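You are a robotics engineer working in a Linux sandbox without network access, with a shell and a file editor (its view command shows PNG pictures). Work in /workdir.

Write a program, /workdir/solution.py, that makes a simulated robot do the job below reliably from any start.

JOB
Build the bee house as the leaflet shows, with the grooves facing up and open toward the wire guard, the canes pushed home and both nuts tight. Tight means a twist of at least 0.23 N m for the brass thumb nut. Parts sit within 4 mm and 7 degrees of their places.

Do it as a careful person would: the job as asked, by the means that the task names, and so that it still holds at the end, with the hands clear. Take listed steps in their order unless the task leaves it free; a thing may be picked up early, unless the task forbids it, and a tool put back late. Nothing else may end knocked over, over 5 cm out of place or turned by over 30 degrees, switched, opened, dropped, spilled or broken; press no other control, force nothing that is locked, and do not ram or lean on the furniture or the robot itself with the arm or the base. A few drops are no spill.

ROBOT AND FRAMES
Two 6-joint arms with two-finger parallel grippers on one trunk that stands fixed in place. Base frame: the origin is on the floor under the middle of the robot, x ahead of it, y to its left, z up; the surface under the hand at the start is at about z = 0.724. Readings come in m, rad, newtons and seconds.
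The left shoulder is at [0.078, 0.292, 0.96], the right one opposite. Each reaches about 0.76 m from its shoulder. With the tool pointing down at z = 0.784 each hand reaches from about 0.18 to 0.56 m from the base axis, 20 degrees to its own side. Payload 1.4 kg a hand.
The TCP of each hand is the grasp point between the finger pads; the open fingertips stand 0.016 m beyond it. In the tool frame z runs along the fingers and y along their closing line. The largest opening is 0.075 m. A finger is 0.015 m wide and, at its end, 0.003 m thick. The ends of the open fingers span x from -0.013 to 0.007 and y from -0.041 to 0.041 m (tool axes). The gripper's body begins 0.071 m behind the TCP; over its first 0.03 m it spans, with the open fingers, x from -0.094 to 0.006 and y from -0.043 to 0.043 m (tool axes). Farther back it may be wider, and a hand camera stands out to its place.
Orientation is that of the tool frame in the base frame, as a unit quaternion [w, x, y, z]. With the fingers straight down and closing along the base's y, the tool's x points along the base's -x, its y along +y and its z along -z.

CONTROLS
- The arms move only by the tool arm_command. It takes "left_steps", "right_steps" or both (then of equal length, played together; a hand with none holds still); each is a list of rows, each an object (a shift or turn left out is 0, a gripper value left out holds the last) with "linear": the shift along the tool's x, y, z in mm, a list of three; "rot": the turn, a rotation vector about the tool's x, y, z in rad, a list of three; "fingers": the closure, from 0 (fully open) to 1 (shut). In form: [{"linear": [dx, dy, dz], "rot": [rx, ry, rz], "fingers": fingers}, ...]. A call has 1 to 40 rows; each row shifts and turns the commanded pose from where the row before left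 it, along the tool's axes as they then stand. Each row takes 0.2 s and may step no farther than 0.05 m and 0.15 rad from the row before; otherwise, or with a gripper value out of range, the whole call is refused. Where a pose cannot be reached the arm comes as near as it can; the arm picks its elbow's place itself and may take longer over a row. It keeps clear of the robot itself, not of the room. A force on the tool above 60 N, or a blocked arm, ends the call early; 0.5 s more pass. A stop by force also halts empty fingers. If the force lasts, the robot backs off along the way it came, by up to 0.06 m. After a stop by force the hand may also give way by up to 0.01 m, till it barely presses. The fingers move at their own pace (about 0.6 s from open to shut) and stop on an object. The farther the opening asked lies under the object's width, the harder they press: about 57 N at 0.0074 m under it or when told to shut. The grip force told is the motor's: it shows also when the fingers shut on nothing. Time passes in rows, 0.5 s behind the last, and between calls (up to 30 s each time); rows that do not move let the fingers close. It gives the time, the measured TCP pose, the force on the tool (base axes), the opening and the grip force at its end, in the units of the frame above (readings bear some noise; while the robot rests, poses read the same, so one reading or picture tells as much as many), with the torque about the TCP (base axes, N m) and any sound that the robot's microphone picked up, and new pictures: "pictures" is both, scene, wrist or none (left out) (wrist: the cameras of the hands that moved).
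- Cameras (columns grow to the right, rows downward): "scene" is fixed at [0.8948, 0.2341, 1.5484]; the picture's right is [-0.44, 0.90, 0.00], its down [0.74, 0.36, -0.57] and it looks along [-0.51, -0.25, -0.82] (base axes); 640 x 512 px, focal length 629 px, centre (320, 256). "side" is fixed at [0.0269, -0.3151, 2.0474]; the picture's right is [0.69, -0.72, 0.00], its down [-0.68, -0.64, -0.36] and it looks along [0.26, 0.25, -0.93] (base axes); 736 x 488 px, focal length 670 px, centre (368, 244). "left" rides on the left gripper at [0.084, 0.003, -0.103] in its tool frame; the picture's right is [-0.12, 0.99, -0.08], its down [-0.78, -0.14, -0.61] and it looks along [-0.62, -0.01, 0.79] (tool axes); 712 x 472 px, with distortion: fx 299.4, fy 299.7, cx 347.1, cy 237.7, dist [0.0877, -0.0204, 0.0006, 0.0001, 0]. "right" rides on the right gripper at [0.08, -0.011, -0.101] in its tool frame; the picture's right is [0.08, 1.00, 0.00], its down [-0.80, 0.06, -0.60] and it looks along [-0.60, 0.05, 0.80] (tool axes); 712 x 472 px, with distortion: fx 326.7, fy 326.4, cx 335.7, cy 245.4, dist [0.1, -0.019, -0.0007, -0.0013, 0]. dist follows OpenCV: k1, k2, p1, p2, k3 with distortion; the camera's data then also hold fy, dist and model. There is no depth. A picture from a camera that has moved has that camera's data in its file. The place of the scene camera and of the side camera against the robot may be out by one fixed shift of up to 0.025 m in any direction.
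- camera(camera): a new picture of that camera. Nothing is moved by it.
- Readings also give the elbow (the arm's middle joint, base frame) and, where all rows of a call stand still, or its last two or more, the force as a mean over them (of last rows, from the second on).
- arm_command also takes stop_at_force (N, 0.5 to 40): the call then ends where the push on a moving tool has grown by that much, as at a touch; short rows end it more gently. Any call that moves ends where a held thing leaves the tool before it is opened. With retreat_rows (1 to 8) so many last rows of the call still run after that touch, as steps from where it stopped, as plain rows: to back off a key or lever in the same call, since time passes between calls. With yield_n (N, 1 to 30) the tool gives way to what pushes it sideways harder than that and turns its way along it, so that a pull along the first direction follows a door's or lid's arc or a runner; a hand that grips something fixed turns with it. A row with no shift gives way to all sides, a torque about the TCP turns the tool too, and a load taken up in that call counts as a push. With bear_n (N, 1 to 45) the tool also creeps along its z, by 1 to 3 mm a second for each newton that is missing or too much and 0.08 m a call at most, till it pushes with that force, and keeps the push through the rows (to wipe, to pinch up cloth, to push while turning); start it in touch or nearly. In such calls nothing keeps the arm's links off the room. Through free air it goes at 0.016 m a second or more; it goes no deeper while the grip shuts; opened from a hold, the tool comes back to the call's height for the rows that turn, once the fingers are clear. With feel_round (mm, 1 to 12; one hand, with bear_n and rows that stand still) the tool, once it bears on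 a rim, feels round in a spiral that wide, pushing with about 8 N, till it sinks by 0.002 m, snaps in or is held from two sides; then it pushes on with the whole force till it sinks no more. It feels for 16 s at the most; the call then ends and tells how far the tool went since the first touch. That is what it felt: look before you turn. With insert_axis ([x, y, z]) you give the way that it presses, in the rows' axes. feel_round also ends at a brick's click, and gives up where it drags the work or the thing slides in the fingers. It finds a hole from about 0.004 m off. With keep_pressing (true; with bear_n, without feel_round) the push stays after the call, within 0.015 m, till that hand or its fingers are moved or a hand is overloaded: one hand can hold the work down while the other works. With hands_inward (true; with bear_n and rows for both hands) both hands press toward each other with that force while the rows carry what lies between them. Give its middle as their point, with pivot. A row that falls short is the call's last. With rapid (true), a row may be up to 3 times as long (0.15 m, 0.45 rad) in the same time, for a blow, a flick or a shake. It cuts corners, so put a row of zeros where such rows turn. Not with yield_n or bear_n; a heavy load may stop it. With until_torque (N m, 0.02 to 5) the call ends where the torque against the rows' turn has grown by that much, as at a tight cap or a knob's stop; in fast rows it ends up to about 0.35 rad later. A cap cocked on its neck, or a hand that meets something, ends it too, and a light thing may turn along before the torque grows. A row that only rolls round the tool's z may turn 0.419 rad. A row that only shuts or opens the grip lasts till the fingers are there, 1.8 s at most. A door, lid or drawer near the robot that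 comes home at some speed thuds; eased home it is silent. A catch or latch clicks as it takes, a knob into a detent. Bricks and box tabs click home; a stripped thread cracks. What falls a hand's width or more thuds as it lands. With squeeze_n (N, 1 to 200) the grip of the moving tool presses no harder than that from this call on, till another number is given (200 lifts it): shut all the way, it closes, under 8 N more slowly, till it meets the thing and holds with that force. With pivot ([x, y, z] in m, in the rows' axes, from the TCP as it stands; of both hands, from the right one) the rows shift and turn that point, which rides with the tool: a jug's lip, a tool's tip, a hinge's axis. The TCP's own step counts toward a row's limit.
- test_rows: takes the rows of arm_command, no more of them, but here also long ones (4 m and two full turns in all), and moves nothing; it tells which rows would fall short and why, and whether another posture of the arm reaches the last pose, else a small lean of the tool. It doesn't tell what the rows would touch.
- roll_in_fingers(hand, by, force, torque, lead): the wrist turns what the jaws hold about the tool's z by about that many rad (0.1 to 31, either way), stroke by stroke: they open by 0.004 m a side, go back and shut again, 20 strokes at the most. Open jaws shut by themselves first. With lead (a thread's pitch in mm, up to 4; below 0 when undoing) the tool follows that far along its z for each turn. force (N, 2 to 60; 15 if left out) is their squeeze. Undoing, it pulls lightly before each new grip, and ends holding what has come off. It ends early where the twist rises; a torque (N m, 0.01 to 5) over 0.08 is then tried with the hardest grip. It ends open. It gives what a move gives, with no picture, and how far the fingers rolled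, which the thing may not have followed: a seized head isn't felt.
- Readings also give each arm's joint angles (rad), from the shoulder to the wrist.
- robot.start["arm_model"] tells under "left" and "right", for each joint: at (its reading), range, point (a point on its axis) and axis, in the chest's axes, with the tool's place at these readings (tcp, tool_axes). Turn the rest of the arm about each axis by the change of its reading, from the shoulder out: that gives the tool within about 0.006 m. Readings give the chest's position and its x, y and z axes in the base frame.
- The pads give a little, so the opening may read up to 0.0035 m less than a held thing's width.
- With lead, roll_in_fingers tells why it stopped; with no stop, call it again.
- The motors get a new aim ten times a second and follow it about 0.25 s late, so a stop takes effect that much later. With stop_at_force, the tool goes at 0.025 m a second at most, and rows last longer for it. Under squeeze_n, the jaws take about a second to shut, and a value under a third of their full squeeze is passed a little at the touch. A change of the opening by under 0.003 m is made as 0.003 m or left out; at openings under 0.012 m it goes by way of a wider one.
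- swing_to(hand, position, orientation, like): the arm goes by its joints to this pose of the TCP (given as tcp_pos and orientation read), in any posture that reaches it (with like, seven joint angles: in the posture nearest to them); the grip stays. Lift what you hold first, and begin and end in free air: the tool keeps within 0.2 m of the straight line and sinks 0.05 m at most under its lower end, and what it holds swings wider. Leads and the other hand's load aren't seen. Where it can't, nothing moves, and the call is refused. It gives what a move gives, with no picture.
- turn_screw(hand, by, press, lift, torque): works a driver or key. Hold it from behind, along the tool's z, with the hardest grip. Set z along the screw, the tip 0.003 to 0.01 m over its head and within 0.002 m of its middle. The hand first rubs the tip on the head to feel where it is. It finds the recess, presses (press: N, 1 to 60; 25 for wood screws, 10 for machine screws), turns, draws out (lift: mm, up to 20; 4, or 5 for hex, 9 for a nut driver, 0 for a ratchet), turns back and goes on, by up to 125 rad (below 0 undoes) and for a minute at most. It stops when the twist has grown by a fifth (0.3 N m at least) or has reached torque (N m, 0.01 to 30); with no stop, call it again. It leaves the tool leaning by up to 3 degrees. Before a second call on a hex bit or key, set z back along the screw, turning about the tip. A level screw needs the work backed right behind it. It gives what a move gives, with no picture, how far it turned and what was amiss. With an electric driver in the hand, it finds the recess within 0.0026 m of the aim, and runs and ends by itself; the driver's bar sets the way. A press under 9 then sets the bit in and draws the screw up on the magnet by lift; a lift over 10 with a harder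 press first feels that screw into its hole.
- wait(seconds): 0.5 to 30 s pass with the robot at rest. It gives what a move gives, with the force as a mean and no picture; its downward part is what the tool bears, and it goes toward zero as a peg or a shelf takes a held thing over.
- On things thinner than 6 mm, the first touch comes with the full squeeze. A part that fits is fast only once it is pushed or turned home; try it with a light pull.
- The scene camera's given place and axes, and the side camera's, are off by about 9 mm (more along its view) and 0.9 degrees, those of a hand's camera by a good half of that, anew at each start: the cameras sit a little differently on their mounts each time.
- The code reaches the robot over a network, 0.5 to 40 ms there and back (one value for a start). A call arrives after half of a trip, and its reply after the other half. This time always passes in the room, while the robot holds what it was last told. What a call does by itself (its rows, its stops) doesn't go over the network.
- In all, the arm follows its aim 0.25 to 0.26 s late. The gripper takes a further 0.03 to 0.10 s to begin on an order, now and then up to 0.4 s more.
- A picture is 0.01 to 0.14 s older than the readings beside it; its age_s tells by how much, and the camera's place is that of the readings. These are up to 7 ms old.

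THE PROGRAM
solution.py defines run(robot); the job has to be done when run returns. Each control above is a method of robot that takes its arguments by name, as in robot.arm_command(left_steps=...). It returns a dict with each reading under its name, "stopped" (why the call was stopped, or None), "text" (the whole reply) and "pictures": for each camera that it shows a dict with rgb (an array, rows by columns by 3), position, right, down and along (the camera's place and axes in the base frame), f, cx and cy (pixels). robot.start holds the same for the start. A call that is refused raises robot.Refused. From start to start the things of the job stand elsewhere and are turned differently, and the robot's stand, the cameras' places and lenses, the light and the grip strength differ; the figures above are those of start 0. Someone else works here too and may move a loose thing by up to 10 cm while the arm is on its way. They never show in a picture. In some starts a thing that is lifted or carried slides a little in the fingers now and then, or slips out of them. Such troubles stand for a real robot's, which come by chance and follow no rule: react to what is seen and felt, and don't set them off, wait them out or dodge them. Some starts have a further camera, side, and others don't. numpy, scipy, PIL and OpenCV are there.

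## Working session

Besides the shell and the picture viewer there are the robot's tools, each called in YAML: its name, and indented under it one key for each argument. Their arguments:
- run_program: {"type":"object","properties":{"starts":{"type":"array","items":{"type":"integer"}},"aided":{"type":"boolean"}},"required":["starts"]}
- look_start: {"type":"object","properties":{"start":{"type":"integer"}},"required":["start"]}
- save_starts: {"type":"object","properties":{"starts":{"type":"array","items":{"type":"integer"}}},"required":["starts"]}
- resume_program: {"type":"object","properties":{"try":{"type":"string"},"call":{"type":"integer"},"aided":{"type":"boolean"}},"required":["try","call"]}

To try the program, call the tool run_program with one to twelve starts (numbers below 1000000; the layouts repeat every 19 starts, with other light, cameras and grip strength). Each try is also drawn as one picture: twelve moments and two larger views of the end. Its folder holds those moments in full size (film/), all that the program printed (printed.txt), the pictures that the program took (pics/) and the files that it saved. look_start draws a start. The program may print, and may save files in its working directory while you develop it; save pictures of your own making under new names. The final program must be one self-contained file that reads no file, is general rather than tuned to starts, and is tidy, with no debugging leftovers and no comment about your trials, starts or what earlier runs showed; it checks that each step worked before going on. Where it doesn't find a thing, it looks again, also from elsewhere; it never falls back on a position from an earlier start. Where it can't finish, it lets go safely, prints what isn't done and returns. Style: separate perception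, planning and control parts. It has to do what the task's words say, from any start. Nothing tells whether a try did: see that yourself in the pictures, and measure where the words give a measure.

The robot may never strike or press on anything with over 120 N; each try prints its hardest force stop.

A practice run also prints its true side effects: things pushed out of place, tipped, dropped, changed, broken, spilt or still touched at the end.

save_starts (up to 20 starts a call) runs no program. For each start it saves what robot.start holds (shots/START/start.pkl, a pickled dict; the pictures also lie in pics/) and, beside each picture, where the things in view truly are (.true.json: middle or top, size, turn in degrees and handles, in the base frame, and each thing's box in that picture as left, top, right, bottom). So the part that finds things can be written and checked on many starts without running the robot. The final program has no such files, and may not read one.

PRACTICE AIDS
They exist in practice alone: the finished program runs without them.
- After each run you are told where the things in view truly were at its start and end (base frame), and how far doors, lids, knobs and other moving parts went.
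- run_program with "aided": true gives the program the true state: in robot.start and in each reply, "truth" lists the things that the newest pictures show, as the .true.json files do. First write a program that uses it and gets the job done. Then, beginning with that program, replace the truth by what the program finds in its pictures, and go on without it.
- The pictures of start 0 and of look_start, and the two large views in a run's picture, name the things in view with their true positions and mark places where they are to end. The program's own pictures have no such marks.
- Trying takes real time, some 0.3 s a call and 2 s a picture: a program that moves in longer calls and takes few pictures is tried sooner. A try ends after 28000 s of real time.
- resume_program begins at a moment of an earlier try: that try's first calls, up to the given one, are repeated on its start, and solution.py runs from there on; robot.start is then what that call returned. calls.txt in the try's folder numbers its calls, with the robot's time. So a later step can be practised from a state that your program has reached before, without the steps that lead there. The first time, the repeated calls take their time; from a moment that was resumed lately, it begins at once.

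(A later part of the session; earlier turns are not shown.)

```bash
cd /workdir && ls -la . src dev tmp runs | head -120 && cat src/10_geometry.py src/20_shapes.py
```

```text
.:
total 72
drwxr-xr-x  9 agent agent  4096 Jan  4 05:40 .
drwxr-xr-x 22 root  root   4096 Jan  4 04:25 ..
-rw-r--r--  1 agent agent  3500 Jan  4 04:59 anchor.py
drwxr-xr-x  2 agent agent  4096 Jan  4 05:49 dev
-rw-r--r--  1 agent agent  2830 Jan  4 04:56 fitkin.py
drwxr-xr-x  2 agent agent  4096 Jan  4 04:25 pics
-rwxr-xr-x  1 agent agent    88 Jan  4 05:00 py
drwxr-xr-x 11 agent agent  4096 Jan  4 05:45 runs
-rw-r--r--  1 agent agent  4720 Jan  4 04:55 sfm.py
drwxr-xr-x 41 agent agent  4096 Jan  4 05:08 shots
-rw-r--r--  1 agent agent 11437 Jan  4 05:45 solution.py
drwxr-xr-x  2 agent agent  4096 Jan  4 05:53 src
drwxr-xr-x  3 agent agent  4096 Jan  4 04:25 start0
drwxr-xr-x  2 agent agent  4096 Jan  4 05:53 tmp
-rw-r--r--  1 agent agent  2466 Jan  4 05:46 tools.py

dev:
total 32
drwxr-xr-x 2 agent agent 4096 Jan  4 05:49 .
drwxr-xr-x 9 agent agent 4096 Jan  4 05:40 ..
-rw-r--r-- 1 agent agent 3397 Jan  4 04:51 base.py
-rw-r--r-- 1 agent agent 1052 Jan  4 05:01 e1.py
-rw-r--r-- 1 agent agent  410 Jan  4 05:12 e2.py
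-rw-r--r-- 1 agent agent 1306 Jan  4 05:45 e3.py
-rw-r--r-- 1 agent agent 2112 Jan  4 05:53 lib.py
-rw-r--r-- 1 agent agent  680 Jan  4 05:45 rec.py

runs:
total 44
drwxr-xr-x 11 agent agent 4096 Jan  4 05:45 .
drwxr-xr-x  9 agent agent 4096 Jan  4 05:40 ..
drwxr-xr-x  3 agent agent 4096 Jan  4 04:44 002_start1
drwxr-xr-x  4 agent agent 4096 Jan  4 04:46 003_start0
drwxr-xr-x  4 agent agent 4096 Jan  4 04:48 004_start0
drwxr-xr-x  4 agent agent 4096 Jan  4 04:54 005_start0
drwxr-xr-x  4 agent agent 4096 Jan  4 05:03 006_start0
drwxr-xr-x  4 agent agent 4096 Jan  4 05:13 008_start0
drwxr-xr-x  4 agent agent 4096 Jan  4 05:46 009_start10
drwxr-xr-x  4 agent agent 4096 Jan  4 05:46 009_start2
drwxr-xr-x  4 agent agent 4096 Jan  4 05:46 009_start9

src:
total 56
drwxr-xr-x 2 agent agent  4096 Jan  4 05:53 .
drwxr-xr-x 9 agent agent  4096 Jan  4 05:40 ..
-rw-r--r-- 1 agent agent  7817 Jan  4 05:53 10_geometry.py
-rw-r--r-- 1 agent agent  8984 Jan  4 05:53 20_shapes.py
-rw-r--r-- 1 agent agent 13902 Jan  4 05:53 30_perception.py
-rw-r--r-- 1 agent agent  7328 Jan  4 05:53 35_calibration.py
-rw-r--r-- 1 agent agent  1419 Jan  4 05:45 60_hand.py

tmp:
total 94688
drwxr-xr-x 2 agent agent     4096 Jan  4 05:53 .
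drwxr-xr-x 9 agent agent     4096 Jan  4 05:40 ..
-rw-r--r-- 1 agent agent  2993006 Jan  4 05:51 a.png
-rw-r--r-- 1 agent agent  4848267 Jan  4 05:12 b.png
-rw-r--r-- 1 agent agent  4540422 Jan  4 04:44 c.png
-rw-r--r-- 1 agent agent      510 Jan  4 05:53 c1.py
-rw-r--r-- 1 agent agent      519 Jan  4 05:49 d0.py
-rw-r--r-- 1 agent agent      611 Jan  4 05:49 d1.py
-rw-r--r-- 1 agent agent     3802 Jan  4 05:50 d2.py
-rw-r--r-- 1 agent agent     1041 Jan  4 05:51 d3.py
-rw-r--r-- 1 agent agent     5678 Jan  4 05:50 dims.pkl
-rw-r--r-- 1 agent agent      631 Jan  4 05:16 f.py
-rw-r--r-- 1 agent agent      983 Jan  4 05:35 f2.py
-rw-r--r-- 1 agent agent      729 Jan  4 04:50 kin0.py
-rw-r--r-- 1 agent agent      879 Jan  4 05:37 kin_005_start0.pkl
-rw-r--r-- 1 agent agent      200 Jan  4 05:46 m.py
-rw-r--r-- 1 agent agent      230 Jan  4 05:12 m6.py
-rw-r--r-- 1 agent agent      763 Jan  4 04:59 o.py
-rw-r--r-- 1 agent agent      699 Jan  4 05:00 o2.py
-rw-r--r-- 1 agent agent  4670857 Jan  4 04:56 sfm_005_start0.pkl
-rw-r--r-- 1 agent agent     8534 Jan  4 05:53 shapes_param.py
-rw-r--r-- 1 agent agent      964 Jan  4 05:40 t.py
-rw-r--r-- 1 agent agent      483 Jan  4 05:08 tab.py
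-rw-r--r-- 1 agent agent 79810529 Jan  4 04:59 true_005_start0.pkl
"""Builds the bee house of the leaflet with two arms and their wrist cameras.

Lengths are in millimetres, poses are 4 x 4 matrices in the base frame, joint
angles are in radians and all other angles in degrees.
"""
import itertools
from functools import cached_property

import cv2
import numpy as np
from scipy import ndimage
from scipy.spatial import ConvexHull
from scipy.spatial.transform import Rotation


# =============================================================================
# Geometry: poses and the kinematics of the arms
# =============================================================================

X, Y, Z = np.eye(3)
DOWN = np.diag([-1.0, 1.0, -1.0, 1.0])


def rigid(rotation, position):
    rotation, position = np.asarray(rotation, float), np.asarray(position, float)
    result = np.zeros(np.broadcast_shapes(rotation.shape[:-2], position.shape[:-1]) + (4, 4))
    result[..., :3, :3], result[..., :3, 3], result[..., 3, 3] = rotation, position, 1.0
    return result


def shift(x=0.0, y=0.0, z=0.0):
    return rigid(np.eye(3), np.stack(np.broadcast_arrays(x, y, z), -1))


def spin(axis, radians):
    """Rotation about the x (0), y (1) or z (2) axis."""
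    result = np.zeros(np.shape(radians) + (4, 4))
    i, j = (axis + 1) % 3, (axis + 2) % 3
    result[..., axis, axis] = result[..., 3, 3] = 1.0
    result[..., i, i] = result[..., j, j] = np.cos(radians)
    result[..., j, i], result[..., i, j] = np.sin(radians), -np.sin(radians)
    return result


def pose(x=0.0, y=0.0, z=0.0, yaw=0.0, tilt=0.0, lean=0.0):
    """A pose that is turned about z, leans about its x and has its nose tilted up."""
    return shift(x, y, z) @ spin(2, np.radians(yaw)) @ spin(0, np.radians(lean)) @ spin(1, -np.radians(tilt))


def coordinates(frame):
    """The six arguments of pose() that give this pose."""
    yaw = np.arctan2(-frame[..., 0, 1], frame[..., 1, 1])
    tilt = np.arctan2(frame[..., 2, 0], frame[..., 2, 2])
    lean = np.arcsin(np.clip(frame[..., 2, 1], -1, 1))
    return np.concatenate([frame[..., :3, 3], np.degrees(np.stack([yaw, tilt, lean], -1))], -1)


def inverse(frame):
    back = np.swapaxes(frame[..., :3, :3], -1, -2)
    return rigid(back, -(back @ frame[..., :3, 3:])[..., 0])


def rotate(frame, vectors):
    return np.asarray(vectors, float) @ np.swapaxes(frame[..., :3, :3], -1, -2)


def transform(frame, points):
    points = np.asarray(points, float)
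    origin = frame[..., :3, 3] if points.ndim == 1 else frame[..., None, :3, 3]
    return rotate(frame, points) + origin


def twist(step):
    """The pose given by a shift and a rotation vector."""
    return rigid(Rotation.from_rotvec(step[..., 3:]).as_matrix(), step[..., :3])


def untwist(frame):
    return np.concatenate([frame[..., :3, 3], Rotation.from_matrix(frame[..., :3, :3]).as_rotvec()], -1)


def norm(vectors):
    return np.linalg.norm(vectors, axis=-1)


def unit(vectors):
    return vectors / np.maximum(norm(vectors), 1e-9)[..., None]


def dot(a, b):
    return np.sum(a * b, axis=-1)


def wrap(degrees):
    return (degrees + 180.0) % 360.0 - 180.0


class Kinematics:
    """One arm: what its joint readings mean, and where its tool truly is for them."""

    LOW = np.array([-2.583, -1.535, 0.035, -1.535, 0.035, -2.059])
    HIGH = np.array([3.019, 2.059, 3.054, 1.535, 3.106, 2.059])
    UPPER_ARM, FOREARM, WRIST, HAND = 264.0, (245.0, 60.0), 74.0, (166.3, -44.0)
    TOOL_AXES = spin(1, np.pi / 2)
    # The errors: joint offsets, joint sag per N m, shift of the shoulder, camera shift and turn.
    USUAL = np.r_[np.zeros(6), 0, 0.0007, 0.0015, 0.013, 0.018, 0, np.zeros(9)]
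    SPREAD = np.r_[0.02, 0.015, 0.015, 0.06, 0.03, 0.03, 1e-6, 0.001, 0.001, 0.006, 0.01, 1e-6,
                   3, 3, 3, 4, 4, 4, 0.006, 0.006, 0.006]

    def __init__(self, side):
        self.sign = 1 if side == "right" else -1
        self.base = np.array([60.0, -300.0 * self.sign, 960.0])
        self.errors = self.USUAL.copy()
        self.bracket = np.eye(4)

    def links(self, joints):
        """The frames of the six joints and of the tool."""
        q, sign = np.moveaxis(joints, -1, 0), self.sign
        steps = [shift(*self.base) @ spin(2, sign * q[0]),
                 shift(20) @ spin(1, q[1]),
                 shift(z=self.UPPER_ARM) @ spin(1, q[2] - np.pi / 2),
                 shift(self.FOREARM[0], 0, self.FOREARM[1]) @ spin(1, q[3]),
                 shift(self.WRIST) @ spin(2, sign * (np.pi / 2 - q[4])),
                 spin(0, sign * q[5]),
                 shift(self.HAND[0], 0, self.HAND[1]) @ self.TOOL_AXES]
        return list(itertools.accumulate(steps, np.matmul))

    def nominal_tool(self, joints):
        return self.links(joints)[-1]

    def nominal_joints(self, tool):
        """Joint angles for a tool pose, with the elbow up; not a number where it is too far."""
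        wrist = transform(tool, [self.HAND[1], 0, -self.HAND[0]]) - self.base
        azimuth = np.arctan2(wrist[..., 1], wrist[..., 0])
        local = spin(2, -azimuth) @ tool
        sweep = np.arcsin(np.clip(local[..., 1, 2], -1, 1))
        pitch = np.arctan2(-local[..., 2, 2], local[..., 0, 2])
        reach = norm(wrist[..., :2]) - 20 - self.WRIST * np.cos(pitch)
        height = wrist[..., 2] + self.WRIST * np.sin(pitch)
        upper, fore = self.UPPER_ARM, np.hypot(*self.FOREARM)
        with np.errstate(invalid="ignore"):
            bend = np.arccos((reach ** 2 + height ** 2 - upper ** 2 - fore ** 2) / (2 * upper * fore))
        shoulder = np.arctan2(reach, height) - np.arctan2(fore * np.sin(bend), upper + fore * np.cos(bend))
        elbow = bend + np.arctan2(self.FOREARM[1], self.FOREARM[0])
        rest = spin(2, -sweep) @ spin(1, -pitch) @ local @ self.TOOL_AXES.T
        roll = np.arctan2(rest[..., 2, 1], rest[..., 1, 1])
        return np.stack([self.sign * azimuth, shoulder, elbow, pitch - shoulder - elbow + np.pi / 2,
                         np.pi / 2 - self.sign * sweep, self.sign * roll], -1)

    def gravity(self, joints):
        """The torque of the arm's weight at each joint (N m)."""
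        links = self.links(joints)
        masses = [(1, 1.47, (0, 0, 132)), (2, 0.98, (122, 0, 30)), (3, 0.47, (37, 0, 0)), (5, 1.0, (50, 0, -3))]
        axes = [(2, self.sign), (1, 1), (1, 1), (1, 1), (2, -self.sign), (0, self.sign)]
        torques = []
        for joint, (axis, sign) in enumerate(axes):
            lever = sum(mass * (transform(links[link], centre) - links[joint][..., :3, 3])
                        for link, mass, centre in masses if link >= joint)
            torques.append(sign * dot(links[joint][..., :3, axis], np.cross(lever, -0.00981 * Z)))
        return np.stack(torques, -1)

    def joint_error(self, joints, errors):
        return errors[..., :6] + errors[..., 6:12] * self.gravity(joints)

    def tool(self, joints, errors=None):
        errors = self.errors if errors is None else errors
        return rigid(np.eye(3), errors[..., 12:15]) @ self.nominal_tool(joints + self.joint_error(joints, errors))

    def mount(self, errors=None):
        """The camera's pose in the tool frame."""
        errors = self.errors if errors is None else errors
        return rigid(np.eye(3), errors[..., 15:18]) @ self.bracket @ twist(errors[..., 15:] * [0, 0, 0, 1, 1, 1])

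    def joints(self, tool):
        """The joint readings at which the tool truly has this pose."""
        true = self.nominal_joints(shift(*-self.errors[12:15]) @ tool)
        return true - self.joint_error(true - self.errors[:6], self.errors)

    def margin(self, joints):
        """The least distance of any joint from its limit or of the elbow from straight (rad)."""
        room = np.minimum(joints - self.LOW, self.HIGH - joints).min(-1)
        return np.nan_to_num(np.minimum(room, 0.5 * (joints[..., 2] - 0.45)), nan=-1.0)


# =============================================================================
# Shapes: the parts of the kit and the gripper
# =============================================================================

CORNERS = np.array(list(itertools.product((0, 1), repeat=3)))
FACES = [(0, 1, 3, 2), (4, 6, 7, 5), (0, 4, 5, 1), (2, 3, 7, 6), (0, 2, 6, 4), (1, 5, 7, 3)]


def corners(low, high):
    return np.where(CORNERS, high, low).astype(float)


def face_planes(solids):
    """The outward planes of solids that are given by their eight corners."""
    faces = solids[..., FACES, :]
    normal = unit(np.cross(faces[..., 2, :] - faces[..., 0, :], faces[..., 3, :] - faces[..., 1, :]))
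    middle = faces.mean(-2)
    normal *= np.sign(dot(normal, middle - solids.mean(-2, keepdims=True)))[..., None]
    return np.concatenate([normal, -dot(normal, middle)[..., None]], -1)


class Shape:
    """What a part looks like and where it is solid, in a frame under its middle with x toward its back.

    Each edge sample has a point, a tangent, the normals of the faces that meet there, the direction
    of its darker side, a radius if it is the outline of a round bar, its length and a weight.
    """

    EDGE = np.dtype([(name, float, 3) for name in ("point", "tangent", "face", "other", "dark")]
                    + [(name, float) for name in ("radius", "length", "weight")])

    def __init__(self, name, level, symmetry=1):
        self.name, self.level, self.symmetry = name, level, symmetry
        self.edges = np.zeros(0, self.EDGE)
        self.boxes = np.zeros((0, 2, 3))
        self.solids = np.zeros((0, 8, 3))

    def add(self, points, **fields):
        edges = np.zeros(len(points), self.EDGE)
        edges["point"] = points
        for name, value in fields.items():
            edges[name] = value
        self.edges = np.concatenate([self.edges, edges])

    def line(self, start, end, face=0.0, other=0.0, dark=0.0, radius=0.0, weight=1.0):
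        start, end = np.array(start, float), np.array(end, float)
        length = norm(end - start)
        count = int(np.ceil(length / 3.7))
        points = start + np.outer((np.arange(count) + 0.5) / count, end - start)
        self.add(points, tangent=unit(end - start), face=face, other=other, dark=dark, radius=radius,
                 length=length / count, weight=weight)

    def ring(self, centre, radius, face, hole=True, weight=1.0):
        angles = np.linspace(0, 2 * np.pi, 16, endpoint=False)
        across = np.roll(face, 1)
        outward = np.outer(np.cos(angles), across) + np.outer(np.sin(angles), np.cross(face, across))
        self.add(centre + radius * outward, tangent=np.cross(face, outward), face=face,
                 other=0.0 if hole else outward, dark=-outward * hole, length=radius * np.pi / 8, weight=weight)

    def pit(self, x0, x1, y0, y1, z, open_front=False):
        self.line((x0, y0, z), (x1, y0, z), Z, dark=Y)
        self.line((x0, y1, z), (x1, y1, z), Z, dark=-Y)
        self.line((x1, y0, z), (x1, y1, z), Z, dark=-X)
        if not open_front:
            self.line((x0, y0, z), (x0, y1, z), Z, dark=X)

    def bulk(self, low, high, round_axes=0.0):
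        middle, half = np.add(low, high) / 2, np.subtract(high, low) / 2 * (1 - 0.3 * np.asarray(round_axes))
        self.boxes = np.concatenate([self.boxes, [[low, high]]])
        self.solids = np.concatenate([self.solids, [corners(middle - half, middle + half)]])

    def box(self, low, high, foot=0.4):
        self.bulk(low, high)
        points = corners(low, high)
        for i, j in itertools.combinations(range(8), 2):
            shared = np.flatnonzero(CORNERS[i] == CORNERS[j])
            weight = foot if CORNERS[j, 2] == 0 else 1.0
            if len(shared) == 2 and weight:
                face, other = (np.eye(3)[axis] * (2 * CORNERS[i, axis] - 1) for axis in shared)
                self.line(points[i], points[j], face, other, weight=weight)

    def bar(self, start, end, radius, weight=1.0):
        across = 1 - np.abs(unit(np.subtract(end, start)))
        self.bulk(start - radius * across, end + radius * across, across)
        for side in (-1, 1):
            self.line(start, end, radius=side * radius, weight=weight)

    @cached_property
    def bounds(self):
        return np.array([self.boxes[:, 0].min(0), self.boxes[:, 1].max(0)])


DECK, DOWEL_TOP, ROD_TOP, ROD_X, ROD_Y = 26.0, 96.0, 126.0, 25.0, 34.5
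SIDE_SLOT, FRONT_SLOT, BACK_SLOT = 69.0, -64.0, 58.0
BORE_Y, BORE_Z = 12.4, 12.0


def floor_shape():
    shape = Shape("floor", DECK)
    shape.box((-78, -83, 0), (71, 83, DECK))
    for y in (-SIDE_SLOT, 0, SIDE_SLOT):
        shape.pit(-50.3, 50.3, y - 4.3, y + 4.3, DECK)
    for x in (FRONT_SLOT, BACK_SLOT):
        shape.pit(x - 4.3, x + 4.3, -73.3, 73.3, DECK)
    for y in (-ROD_Y, ROD_Y):
        shape.bar((-ROD_X, y, DECK), (-ROD_X, y, DOWEL_TOP - 2), 2.95)
        shape.bar((ROD_X, y, DECK), (ROD_X, y, ROD_TOP - 24), 2.5)
        shape.bar((ROD_X, y, ROD_TOP - 24), (ROD_X, y, ROD_TOP), 2.9)
    return shape


def layer_shape(name, height, grooves=()):
    shape = Shape(name, height)
    shape.box((-49.9, -22.45, 0), (49.9, 22.45, height))
    for x in (-ROD_X, ROD_X):
        shape.ring((x, 0, height), 3.4, Z, weight=2.0)
    for (inner, outer, end), side in itertools.product(grooves, (-1, 1)):
        shape.pit(-49.9, end, *sorted((side * inner, side * outer)), height, open_front=True)
    if grooves:
        point = shape.edges["point"]
        gaps = [(np.abs(point[:, 1]) > inner - 1) & (np.abs(point[:, 1]) < outer + 1) for inner, outer, _ in grooves]
        shape.edges = shape.edges[~(np.any(gaps, 0) & (point[:, 0] < -49.8) & (point[:, 2] == height))]
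    return shape


def wall_shape(name, half_length, wired=False):
    shape = Shape(name, 90.0, symmetry=2)
    shape.box((-half_length, -3.85, 0.2), (half_length, 3.85, 89.8), foot=1.0)
    if wired:
        for side in (-1, 1):
            shape.line((-63, 4 * side, 81), (63, 4 * side, 81), side * Y)
            for x in (-64, 64):
                shape.line((x, 4 * side, 20), (x, 4 * side, 80), side * Y)
    return shape


def cane_shape():
    shape = Shape("cane", 0.0, symmetry=2)
    shape.bar((-49, 0, 0), (49, 0, 0), 6.0)
    for end in (-1, 1):
        shape.ring((end * 49.5, 0, 0), 5.9, end * X, hole=False, weight=0.7)
        shape.ring((end * 50, 0, 0), 4.0, end * X)
    return shape


def roof_shape():
    shape = Shape("roof", 12.0)
    shape.box((-81.9, -82, 0), (70.1, 82, 12))
    shape.box((-81.4, -8.6, 12), (69.4, 8.6, 26.2))
    for y in (-ROD_Y, ROD_Y):
        shape.ring((ROD_X, y, 12), 3.4, Z, weight=4.0)
    return shape


def nut_shape():
    shape = Shape("nut", 26.2, symmetry=0)
    shape.bar((0, 0, 0), (0, 0, 15.8), 8.0)
    shape.bar((0, 0, 15.8), (0, 0, 26.2), 11.8)
    shape.ring((0, 0, 26.2), 11.7, Z, hole=False)
    shape.ring((0, 0, 26.2), 2.95, Z, weight=2.0)
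    shape.ring((0, 0, 15.8), 11.8, -Z, hole=False, weight=0.6)
    shape.ring((0, 0, 0), 8.0, -Z, hole=False, weight=0.4)
    return shape


def plate_shape(name, half_length, half_width, height):
    shape = Shape(name, height, symmetry=2)
    shape.box((-half_length, -half_width, 0), (half_length, half_width, height))
    return shape


RACK_SLOTS, RACK_BOTTOM, CANE_HEIGHT = (-56.0, -28.0, 0.0, 28.0, 56.0), 5.7, 12.0


def loaded_rack_shape():
    shape = plate_shape("loaded wall rack", 82, 68, 20)
    shape.level = RACK_BOTTOM + 90
    for y, half_length in zip(RACK_SLOTS, (49.5, 72.7, 49.5, 72.7, 49.5)):
        shape.box((-half_length, y - 3.85, 20), (half_length, y + 3.85, shape.level))
    return shape


FLOOR, ROOF, CANE, NUT = floor_shape(), roof_shape(), cane_shape(), nut_shape()
PALE_TRAY = layer_shape("pale tray", 16.0, [(8.15, 16.9, 40.1)])
DARK_TRAY = layer_shape("dark tray", 16.0, [(6.15, 10.85, 40.6), (14.15, 18.85, 40.6)])
BLOCK = layer_shape("cane block", 24.0)
SHORT_WALL, LONG_WALL = wall_shape("short wall", 49.6), wall_shape("long wall", 72.7)
GUARD = wall_shape("wire guard", 72.7, wired=True)
WALL_RACK, LOADED_RACK = plate_shape("wall rack", 82, 68, 20), loaded_rack_shape()
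CANE_RACK = plate_shape("cane rack", 30, 70, 5.5)


def gripper_solids(width):
    """The fingers and the body of the gripper in the tool frame, as they hide things from its camera."""
    sections = [(16, -4, 7, 3), (-16, -13, 7, 7), (-52, -40, 6, 27), (-72, -55, 6, 27)]
    rims = [[(x, thickness * side, z) for x in (far, near) for side in (0, 1)] for z, far, near, thickness in sections]
    finger = np.array([lower + upper for lower, upper in itertools.pairwise(rims)], float) + width / 2 * Y
    return np.concatenate([finger, finger * [1, -1, 1], [corners((-94, -45, -130), (6, 45, -64))]])


class Part:
    """A thing in the room: its shape and its pose as last seen."""

    def __init__(self, shape, frame):
        self.shape, self.pose = shape, frame

    @property
    def solids(self):
        return transform(self.pose, self.shape.solids)
```

```bash
cd /workdir && cat src/30_perception.py src/35_calibration.py src/60_hand.py
```

```text
# =============================================================================
# Perception: pictures, edge fitting and searching
# =============================================================================

def camera_pose(picture):
    axes = np.column_stack([picture["right"], picture["down"], picture["along"]])
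    return rigid(Rotation.from_matrix(axes).as_matrix(), 1000 * np.asarray(picture["position"]))


def sample(image, pixels):
    pixels = pixels.astype(np.float32)
    flat = pixels.reshape(len(pixels), -1, 2)
    return cv2.remap(image, flat, None, cv2.INTER_LINEAR).reshape(pixels.shape[:-1] + image.shape[2:])


def blocked(solids, eye, points, margin):
    """Which points lie behind one of the solids, grown by the margin."""
    hidden = np.zeros(len(points), bool)
    for planes in face_planes(solids):
        start = planes[:, :3] @ eye + planes[:, 3] - margin
        end = points @ planes[:, :3].T + planes[:, 3] - margin
        if ((start > 0) & (end.min(0, initial=1.0) > 0)).any():
            continue
        with np.errstate(divide="ignore", invalid="ignore"):
            crossing = start / (start - end)
        enter = np.where(start > 0, np.where(end < 0, crossing, 2.0), 0.0).max(1)
        leave = np.where((start <= 0) & (end > 0), crossing, 1.0).min(1)
        hidden |= enter < leave
    return hidden


class View:
    """A picture of a wrist camera, with the pose of the camera and the gripper in front of it."""

    def __init__(self, picture, arm, joints, width):
        self.rgb, self.arm, self.joints, self.width = np.asarray(picture["rgb"], np.uint8), arm, joints, width
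        self.focal = picture["f"]
        self.matrix = np.array([[self.focal, 0, picture["cx"]], [0, picture.get("fy", self.focal), picture["cy"]],
                                [0, 0, 1.0]])
        self.distortion = np.array(picture.get("dist", np.zeros(5)), float)
        self.pose = arm.tool(joints) @ arm.mount()
        self.bracket = inverse(arm.nominal_tool(joints)) @ camera_pose(picture)

    @property
    def eye(self):
        return self.pose[:3, 3]

    @property
    def gripper(self):
        return transform(self.pose @ inverse(self.arm.mount()), gripper_solids(self.width))

    def project(self, points):
        """Pixels of points; those that the camera cannot see land outside the picture."""
        local = transform(inverse(self.pose), points)
        depth = np.maximum(local[..., 2], 1.0)
        x, y = local[..., 0] / depth, local[..., 1] / depth
        k1, k2, p1, p2, k3 = self.distortion
        square = x * x + y * y
        bounded = np.minimum(square, 2.5)
        radial = 1 + bounded * (k1 + bounded * (k2 + bounded * k3))
        bent = np.stack([x * radial + 2 * p1 * x * y + p2 * (square + 2 * x * x),
                         y * radial + 2 * p2 * x * y + p1 * (square + 2 * y * y)], -1)
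        pixels = bent * np.diag(self.matrix)[:2] + self.matrix[:2, 2]
        return np.where(((local[..., 2] > 20) & (square < 2.5))[..., None], pixels, -100.0)

    def inside(self, pixels, border=3):
        return ((pixels > border) & (pixels < np.array(self.rgb.shape[1::-1]) - 1 - border)).all(-1)

    def rays(self, pixels):
        """Directions of pixels in the camera's frame, with a depth of one."""
        flat = cv2.undistortPointsIter(np.reshape(pixels, (-1, 1, 2)).astype(float), self.matrix, self.distortion,
                                       None, None, (cv2.TERM_CRITERIA_COUNT, 12, 0))
        return np.column_stack([flat[:, 0], np.ones(len(flat))])

    @cached_property
    def colours(self):
        """Brightness and two colour differences, lightly smoothed."""
        mix = np.float32([[0.3, 0.5, 0.2], [0.9, -0.9, 0], [0.45, 0.45, -0.9]])
        return cv2.GaussianBlur(self.rgb.astype(np.float32) @ mix.T, (0, 0), 0.6)

    @cached_property
    def clear(self):
        """Mask of the pixels that the gripper leaves free."""
        mask = np.ones(self.rgb.shape[:2], np.uint8)
        rows, columns = np.mgrid[:mask.shape[0]:4, :mask.shape[1]:4]
        far = transform(self.pose, 1000 * self.rays(np.stack([columns, rows], -1)))
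        free = ~blocked(self.gripper, self.eye, far, 3.0)
        return cv2.resize(free.reshape(rows.shape).astype(np.uint8), mask.shape[::-1], interpolation=cv2.INTER_NEAREST)


def visible_edges(part, view, solids):
    """The edge samples of a part that a view shows, moved into the base frame."""
    edges = part.shape.edges.copy()
    edges["point"] = transform(part.pose, edges["point"])
    for name in ("tangent", "face", "other", "dark"):
        edges[name] = rotate(part.pose, edges[name])
    sight = unit(view.eye - edges["point"])
    edges["point"] += edges["radius"][:, None] * unit(np.cross(edges["tangent"], sight))
    facing = np.maximum(dot(edges["face"], sight), dot(edges["other"], sight))
    shown = (facing > np.where(edges["dark"].any(1), 0.17, 0.02)) | (edges["radius"] != 0)
    shown &= (np.abs(dot(edges["tangent"], sight)) < 0.985) & view.inside(view.project(edges["point"]))
    edges = edges[shown]
    for hiders, margin in ((part.solids, -0.2), (view.gripper, 1.5), (solids, 0.7)):
        edges = edges[~blocked(hiders, view.eye, edges["point"], margin)]
    return edges


def match_edges(edges, view, reach):
    """For each edge sample the picture's best edge within reach (px): its pixel, offset, trust and share."""
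    pixels = view.project(edges["point"])
    along = (view.project(edges["point"] + 0.1 * edges["tangent"]) - pixels) * 10
    share = edges["weight"] * np.minimum(1.0, norm(along) * edges["length"] / 3)
    along = unit(along)
    across = along[:, ::-1] * [1, -1]
    polarity = np.sign(dot(view.project(edges["point"] + 0.1 * edges["dark"]) - pixels, across))
    offsets = np.arange(-reach - 1.5, reach + 1.6, 0.5)
    grid = pixels[:, None, None] + offsets[:, None, None] * across[:, None, None] \
        + np.array([-1.0, 0, 1])[:, None] * along[:, None, None]
    patch = sample(view.colours, grid)
    profile = patch.mean(2)
    slope = (profile[:, 3:] - profile[:, :-3]) / 1.5
    drift = norm(patch[:, :, 2] - patch[:, :, 0]) / 2
    strength = norm(slope) * (slope[..., 0] * polarity[:, None] <= 0)
    offsets = (offsets[3:] + offsets[:-3])[1:-1] / 2
    before, peak, after = strength[:, :-2], strength[:, 1:-1], strength[:, 2:]
    contrast = np.maximum(peak - drift[:, 2:-3], 0) / (profile[:, 2:-3, 0] + 40)
    trust = (peak >= before) * (peak > after) * contrast ** 2 / (contrast ** 2 + 0.025 ** 2)
    best = np.arange(len(edges)), np.argmax(trust * contrast ** 0.3 * np.exp(-(offsets / reach) ** 2), 1)
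    bend = np.minimum(before[best] - 2 * peak[best] + after[best], -1e-6)
    offset = offsets[best[1]] + np.clip(0.25 * (before[best] - after[best]) / bend, -0.25, 0.25)
    return pixels + offset[:, None] * across, offset, trust[best], share


class Fit:
    """Moves parts, and cameras too, until the parts' edges lie on the edges in the pictures.

    `spreads` tells for each part or view that may move how far off it may be (mm and degrees, in
    its own frame); `others` are the parts that may hide them.
    """

    def __init__(self, parts, views, others, spreads, reaches=(4, 3, 2, 1, 0.5, 0.5)):
        self.parts, self.views, self.others = parts, views, others
        self.free = list(spreads)
        self.priors = [item.pose for item in self.free]
        self.stiffness = np.concatenate([np.r_[s[:3], np.radians(s[3:])] for s in spreads.values()]) ** -2.0
        for reach in reaches:
            self.improve(reach)

    def block(self, item):
        index = self.free.index(item)
        return slice(6 * index, 6 * index + 6)

    def improve(self, reach):
        table = [np.zeros((0, len(self.stiffness) + 3))]
        self.seen = dict.fromkeys(self.parts, 0.0)
        self.found = dict.fromkeys(self.parts, 0.0)
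        for part in self.parts:
            solids = np.concatenate([np.zeros((0, 8, 3))] + [p.solids for p in self.others if p is not part])
            for view in self.views:
                edges = visible_edges(part, view, solids)
                if not len(edges):
                    continue
                sight = edges["point"] - view.eye
                span = np.clip(np.ceil(2 * reach * view.focal / np.median(norm(sight))) / 2, 1.5, 16)
                pixels, offset, trust, share = match_edges(edges, view, span)
                normal = unit(np.cross(rotate(view.pose, view.rays(pixels)), edges["tangent"]))
                normal *= (view.focal / dot(sight, view.pose[:3, 2]))[:, None]
                row = np.zeros((len(edges), len(self.stiffness)))
                for item, sign in ((part, 1), (view, -1)):
                    if item in self.free:
                        back = inverse(item.pose)
                        local = rotate(back, normal)
                        row[:, self.block(item)] = sign * np.c_[local, np.cross(transform(back, edges["point"]), local)]
                table.append(np.column_stack([row, dot(normal, sight), trust * share, np.full(len(row), span)]))
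                self.seen[part] += share.sum()
                self.found[part] += np.sum(share * trust * np.exp(-(offset / 1.2) ** 4))
        table = np.concatenate(table)
        rows, (errors, weights, spans) = table[:, :-3], table[:, -3:].T
        moved = np.concatenate([untwist(inverse(prior) @ item.pose) for prior, item in zip(self.priors, self.free)])
        step = np.zeros(len(moved))
        for scale in np.outer([1.0, 0.6, 0.4, 0.35], spans):
            weighted = rows.T * (weights / (1 + ((errors + rows @ step) / scale) ** 2) ** 2 / np.maximum(scale, 0.8) ** 2)
            self.covariance = np.linalg.inv(weighted @ rows + np.diag(self.stiffness))
            step = -self.covariance @ (weighted @ errors + self.stiffness * moved)
        for item in self.free:
            item.pose = item.pose @ twist(step[self.block(item)])

    def quality(self, part):
        """The share of the part's visible edges that the pictures confirm."""
        return self.found[part] / (self.seen[part] + 5.0)


class EdgeMap:
    """The edges of some views, drawn onto one level plane; shapes are searched for in it."""

    CELL, RIM = 1.5, 85

    def __init__(self, views, height, low, high):
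        self.origin = np.asarray(low, float)
        self.size = np.ceil((np.asarray(high) - low) / self.CELL).astype(int)
        cells = np.mgrid[-self.RIM:self.size[0] + self.RIM, -self.RIM:self.size[1] + self.RIM]
        points = np.dstack([*(cells * self.CELL + self.origin[:, None, None]), np.full(cells.shape[1:], height)])
        total = np.zeros(points.shape[:2] + (4,), np.float32)
        weight = np.zeros(points.shape[:2], np.float32)
        for view in views:
            pixels = view.project(points)
            sight = view.eye - points
            sharp = np.minimum(view.focal * np.maximum(sight[..., 2], 0) / dot(sight, sight), 0.8) ** 2
            usable = view.inside(pixels) & (sample(view.clear, pixels) > 0)
            share = (sharp * cv2.erode(usable.astype(np.uint8), np.ones((3, 3)))).astype(np.float32)
            total += share[..., None] * self.edge_field(sample(view.colours, pixels))
            weight += share
        field = total / (weight + 0.15)[..., None]
        angles = np.radians(np.arange(24) * 15.0)
        plain = [field[..., 0] * np.cos(2 * a) + field[..., 1] * np.sin(2 * a) for a in angles[:12]]
        signed = [0.4 * plain[i % 12] - 0.8 * (field[..., 2] * np.cos(a) + field[..., 3] * np.sin(a))
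                  for i, a in enumerate(angles)]
        self.layers = np.round(60 * np.array(plain + signed)).astype(np.int16)

    @staticmethod
    def edge_field(colours):
        """Edge direction (as a doubled angle) and brightness slope, both levelling off at strong edges."""
        scale = 1 / (8 * (cv2.blur(colours[..., 0], (3, 3)) + 40))[..., None]
        dx, dy = cv2.Sobel(colours, -1, 0, 1) * scale, cv2.Sobel(colours, -1, 1, 0) * scale
        xx, xy, yy = dot(dx, dx), dot(dx, dy), dot(dy, dy)
        energy = xx + yy + 0.045 ** 2
        return np.dstack([(xx - yy) / energy, 2 * xy / energy, dx[..., 0] / energy ** 0.5, dy[..., 0] / energy ** 0.5])

    def search(self, shape, count, yaws=None):
        """The likeliest places (x, y, yaw, score) of a shape whose level lies in this plane."""
        edges = shape.edges
        edges = edges[(np.abs(edges["point"][:, 2] - shape.level) < 1) & (np.abs(edges["tangent"][:, 2]) < 0.1)]
        share = np.cumsum(edges["weight"] * edges["length"])
        edges = edges[np.searchsorted(share, (np.arange(140) + 0.5) / 140 * share[-1])]
        signed = edges["dark"].any(1)
        across = np.where(signed[:, None], edges["dark"], np.cross(edges["tangent"], Z))
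        points = edges["point"] + edges["radius"][:, None] * across
        facing = np.degrees(np.arctan2(across[:, 1], across[:, 0]))
        if yaws is None:
            yaws = np.arange(0, 360 / shape.symmetry, 170 / norm(points[:, :2]).max()) if shape.symmetry else [0.0]
        best, best_yaw = np.zeros(self.size, np.int16), np.zeros(self.size, np.float32)
        for yaw in yaws:
            cells = np.round(rotate(pose(yaw=yaw), points)[:, :2] / self.CELL).astype(int) + self.RIM
            sector = np.round((facing + yaw) / 15).astype(int)
            score = np.zeros(self.size, np.int16)
            for (i, j), layer in zip(cells, np.where(signed, 12 + sector % 24, sector % 12)):
                score += self.layers[layer, i:i + self.size[0], j:j + self.size[1]]
            best_yaw[score > best] = yaw
            np.maximum(best, score, out=best)
        peaks = np.argwhere((best == ndimage.maximum_filter(best, 9)) & (best > 0))
        peaks = peaks[np.argsort(-best[tuple(peaks.T)])[:count]]
        return [(*(self.origin + self.CELL * peak), best_yaw[tuple(peak)], best[tuple(peak)] / 8400) for peak in peaks]


# =============================================================================
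# Perception: calibration of both arms from the room's texture
# =============================================================================

def feature_tracks(views):
    """Points seen in three or more views, each as a list of (view number, ray)."""
    sift = cv2.SIFT_create(nfeatures=1800, contrastThreshold=0.012, enable_precise_upscale=True)
    features = []
    for view in views:
        grey = cv2.cvtColor(view.rgb, cv2.COLOR_RGB2GRAY)
        keys, codes = sift.detectAndCompute(grey, cv2.erode(view.clear * (grey > 25), np.ones((7, 7))))
        features.append((view.rays([key.pt for key in keys]), np.sqrt(codes / codes.sum(1, keepdims=True))))
    groups = {}
    for i, j in itertools.combinations(range(len(views)), 2):
        (rays_i, codes_i), (rays_j, codes_j) = features[i], features[j]
        likeness = codes_i @ codes_j.T
        partner, rival = likeness.argmax(1), likeness.argmax(0)
        second, first = np.partition(likeness, -2, axis=1)[:, -2:].T
        own = np.flatnonzero((1 - first < 0.6 * (1 - second)) & (rival[partner] == np.arange(len(partner))))
        plane = unit(np.cross(views[i].eye - views[j].eye, rotate(views[i].pose, rays_i[own])))
        own = own[np.abs(dot(plane, unit(rotate(views[j].pose, rays_j[partner[own]])))) < 0.25]
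        if len(own) < 15:
            continue
        _, agree = cv2.findEssentialMat(rays_i[own, :2], rays_j[partner[own], :2], np.eye(3), cv2.USAC_MAGSAC,
                                        0.999, 0.003)
        if agree is None or agree.sum() < 13:
            continue
        for a in own[agree[:, 0] > 0]:
            ends = (i, a), (j, partner[a])
            group = frozenset().union(*(groups.get(end, {end}) for end in ends))
            groups.update(dict.fromkeys(group, group))
    return [[(i, features[i][0][a]) for i, a in sorted(group)] for group in dict.fromkeys(groups.values())
            if 3 <= len(group) == len({i for i, _ in group})]


def triangulate(eyes, rays):
    across = np.eye(3) - rays[:, :, None] * rays[:, None, :]
    return np.linalg.solve(across.sum(0) + 1e-9 * np.eye(3), np.einsum("nij,nj->i", across, eyes))


class Calibration:
    """Bundle adjustment over the arms' errors, each camera pose, the table's height and the room's points."""

    JITTER = np.r_[0.7, 0.7, 0.7, 0.002, 0.002, 0.002]

    def __init__(self, views):
        self.views = views
        self.arms = list(dict.fromkeys(view.arm for view in views))
        for arm in self.arms:
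            brackets = np.array([view.bracket for view in views if view.arm is arm])
            arm.bracket = rigid(Rotation.from_matrix(brackets[:, :3, :3]).mean().as_matrix(), brackets[:, :3, 3].mean(0))
        self.spread = np.concatenate([arm.SPREAD for arm in self.arms] + [self.JITTER] * len(views) + [[30.0]])
        self.usual = np.concatenate([arm.USUAL for arm in self.arms] + [np.zeros(6 * len(views)), [720.0]])
        self.state = self.usual.copy()
        self.gather_points()
        for scale in (20, 12, 8, 5, 3, 2, 1.5, 1, 1):
            self.improve(scale)
        near = self.points[self.over_table() & (np.abs(self.points[:, 2] - 720) < 40), 2]
        self.state[-1] = near[np.argmax((np.abs(near - near[:, None]) < 2).sum(1))]
        for scale in (2, 1.5, 1, 0.7, 0.7, 0.7):
            self.improve(scale, level=True)
        for arm, errors in zip(self.arms, self.arm_errors(self.state)):
            arm.errors = errors
        for view, frame in zip(views, self.cameras(self.state)):
            view.pose = frame
        self.table = self.state[-1]

    def arm_errors(self, state):
        return np.split(state[..., :len(self.arms) * len(Kinematics.USUAL)], len(self.arms), -1)

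    def cameras(self, state):
        errors = dict(zip(self.arms, self.arm_errors(state)))
        jitters = np.split(state[..., -1 - 6 * len(self.views):-1], len(self.views), -1)
        return np.array([view.arm.tool(view.joints, errors[view.arm]) @ view.arm.mount(errors[view.arm]) @ twist(jitter)
                         for view, jitter in zip(self.views, jitters)])

    def gather_points(self):
        points, sightings = [], []
        for track in feature_tracks(self.views):
            eyes = np.array([self.views[i].eye for i, _ in track])
            rays = unit(np.array([rotate(self.views[i].pose, ray) for i, ray in track]))
            point = triangulate(eyes, rays)
            if dot(unit(point - eyes), rays).min() > 0.99 and 60 < norm(point - eyes).min() < 2500:
                sightings += [(i, len(points), *ray[:2]) for i, ray in track]
                points.append(point)
        sightings = np.array(sightings)
        self.points, self.rays = np.array(points), sightings[:, 2:]
        self.view_of, self.point_of = sightings[:, :2].T.astype(int)

    def over_table(self):
        return (np.abs(self.points[:, :2] - [450, 0]) < [350, 600]).all(1)

    def improve(self, scale, level=False):
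        cameras, count = self.cameras(self.state), len(self.points)
        nudged = self.cameras(self.state + np.diag(self.spread) * 1e-3)
        slopes = np.array([untwist(inverse(camera) @ near).T * 1e3 for camera, near in zip(cameras, nudged)])
        back = inverse(cameras)[self.view_of]
        local = np.einsum("nij,nj->ni", back[:, :3, :3], self.points[self.point_of]) + back[:, :3, 3]
        depth = np.maximum(local[:, 2], 20)[:, None]
        error = 320 * (local[:, :2] / depth - self.rays)
        self.misfit = norm(error)
        root = 1 / (0.5 * np.hypot(1, self.misfit / scale))[:, None]
        by_local = np.dstack([np.eye(2) + 0 * error[..., None], -local[:, :2] / depth]) * (320 * root / depth)[..., None]
        by_point = by_local @ back[:, :3, :3]
        by_camera = np.dstack([-by_local, np.cross(by_local, local[:, None])])
        own = np.zeros((len(cameras), 6, 7))
        np.add.at(own, self.view_of, by_camera.mT @ np.dstack([by_camera, error * root]))
        point = np.tile(np.c_[np.eye(3) / 200 ** 2, np.zeros(3)], (count, 1, 1))
        np.add.at(point, self.point_of, by_point.mT @ np.dstack([by_point, error * root]))
        link = np.zeros((count, 3, len(cameras), 6))
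        link[self.point_of, :, self.view_of] = by_point.mT @ by_camera
        link = link.reshape(count, 3, -1) @ slopes.reshape(-1, len(self.state))
        normal = np.sum(slopes.mT @ own[..., :6] @ slopes, 0) + np.eye(len(self.state))
        gradient = np.sum(slopes.mT @ own[..., 6:], 0)[:, 0] + (self.state - self.usual) / self.spread
        if level:
            rise = self.points[:, 2] - self.state[-1]
            weight = self.over_table() / (1 + (rise / (1.5 * scale)) ** 2) ** 2
            point[:, 2, 2:] += np.c_[weight, weight * rise]
            link[:, 2, -1] -= weight * self.spread[-1]
            normal[-1, -1] += weight.sum() * self.spread[-1] ** 2
            gradient[-1] -= weight @ rise * self.spread[-1]
        solved = np.linalg.solve(point[..., :3], np.dstack([link, point[..., 3]]))
        reduced = link.reshape(3 * count, -1).T @ solved.reshape(3 * count, -1)
        step = -np.linalg.solve(normal - reduced[:, :-1], gradient - reduced[:, -1])
        self.state = self.state + step * self.spread
        self.points = self.points - solved @ np.r_[step, 1.0]


# =============================================================================
# Control: the hands
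# =============================================================================

OPEN = 75.0


class Hand:
    """One arm with its gripper: turns paths of the true tool pose into rows, and keeps the readings."""

    def __init__(self, robot, side):
        self.robot, self.side = robot, side
        self.arm = Kinematics(side)
        self.held = None
        self.read(robot.start)
        self.aim = self.reading
        self.arm.bracket = inverse(self.reading) @ camera_pose(robot.start["pictures"][side])

    def read(self, reply):
        side = self.side
        turn = Rotation.from_quat(reply[side + "_orientation"], scalar_first=True)
        self.reading = rigid(turn.as_matrix(), 1000 * np.array(reply[side + "_tcp_pos"]))
        self.joints = self.arm.nominal_joints(self.reading)
        self.width = 1000 * reply[side + "_width"]
        self.force = np.array(reply[side + "_force"])
        self.reply = reply

    @property
    def tool(self):
        return self.arm.tool(self.joints)

    def rows(self, path):
        rows = []
        for target in self.arm.nominal_tool(self.arm.joints(np.array(path))):
            step = untwist(inverse(self.aim) @ target)
            rows.append({"linear": step[:3].tolist(), "rot": step[3:].tolist()})
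            self.aim = target
        return rows
```

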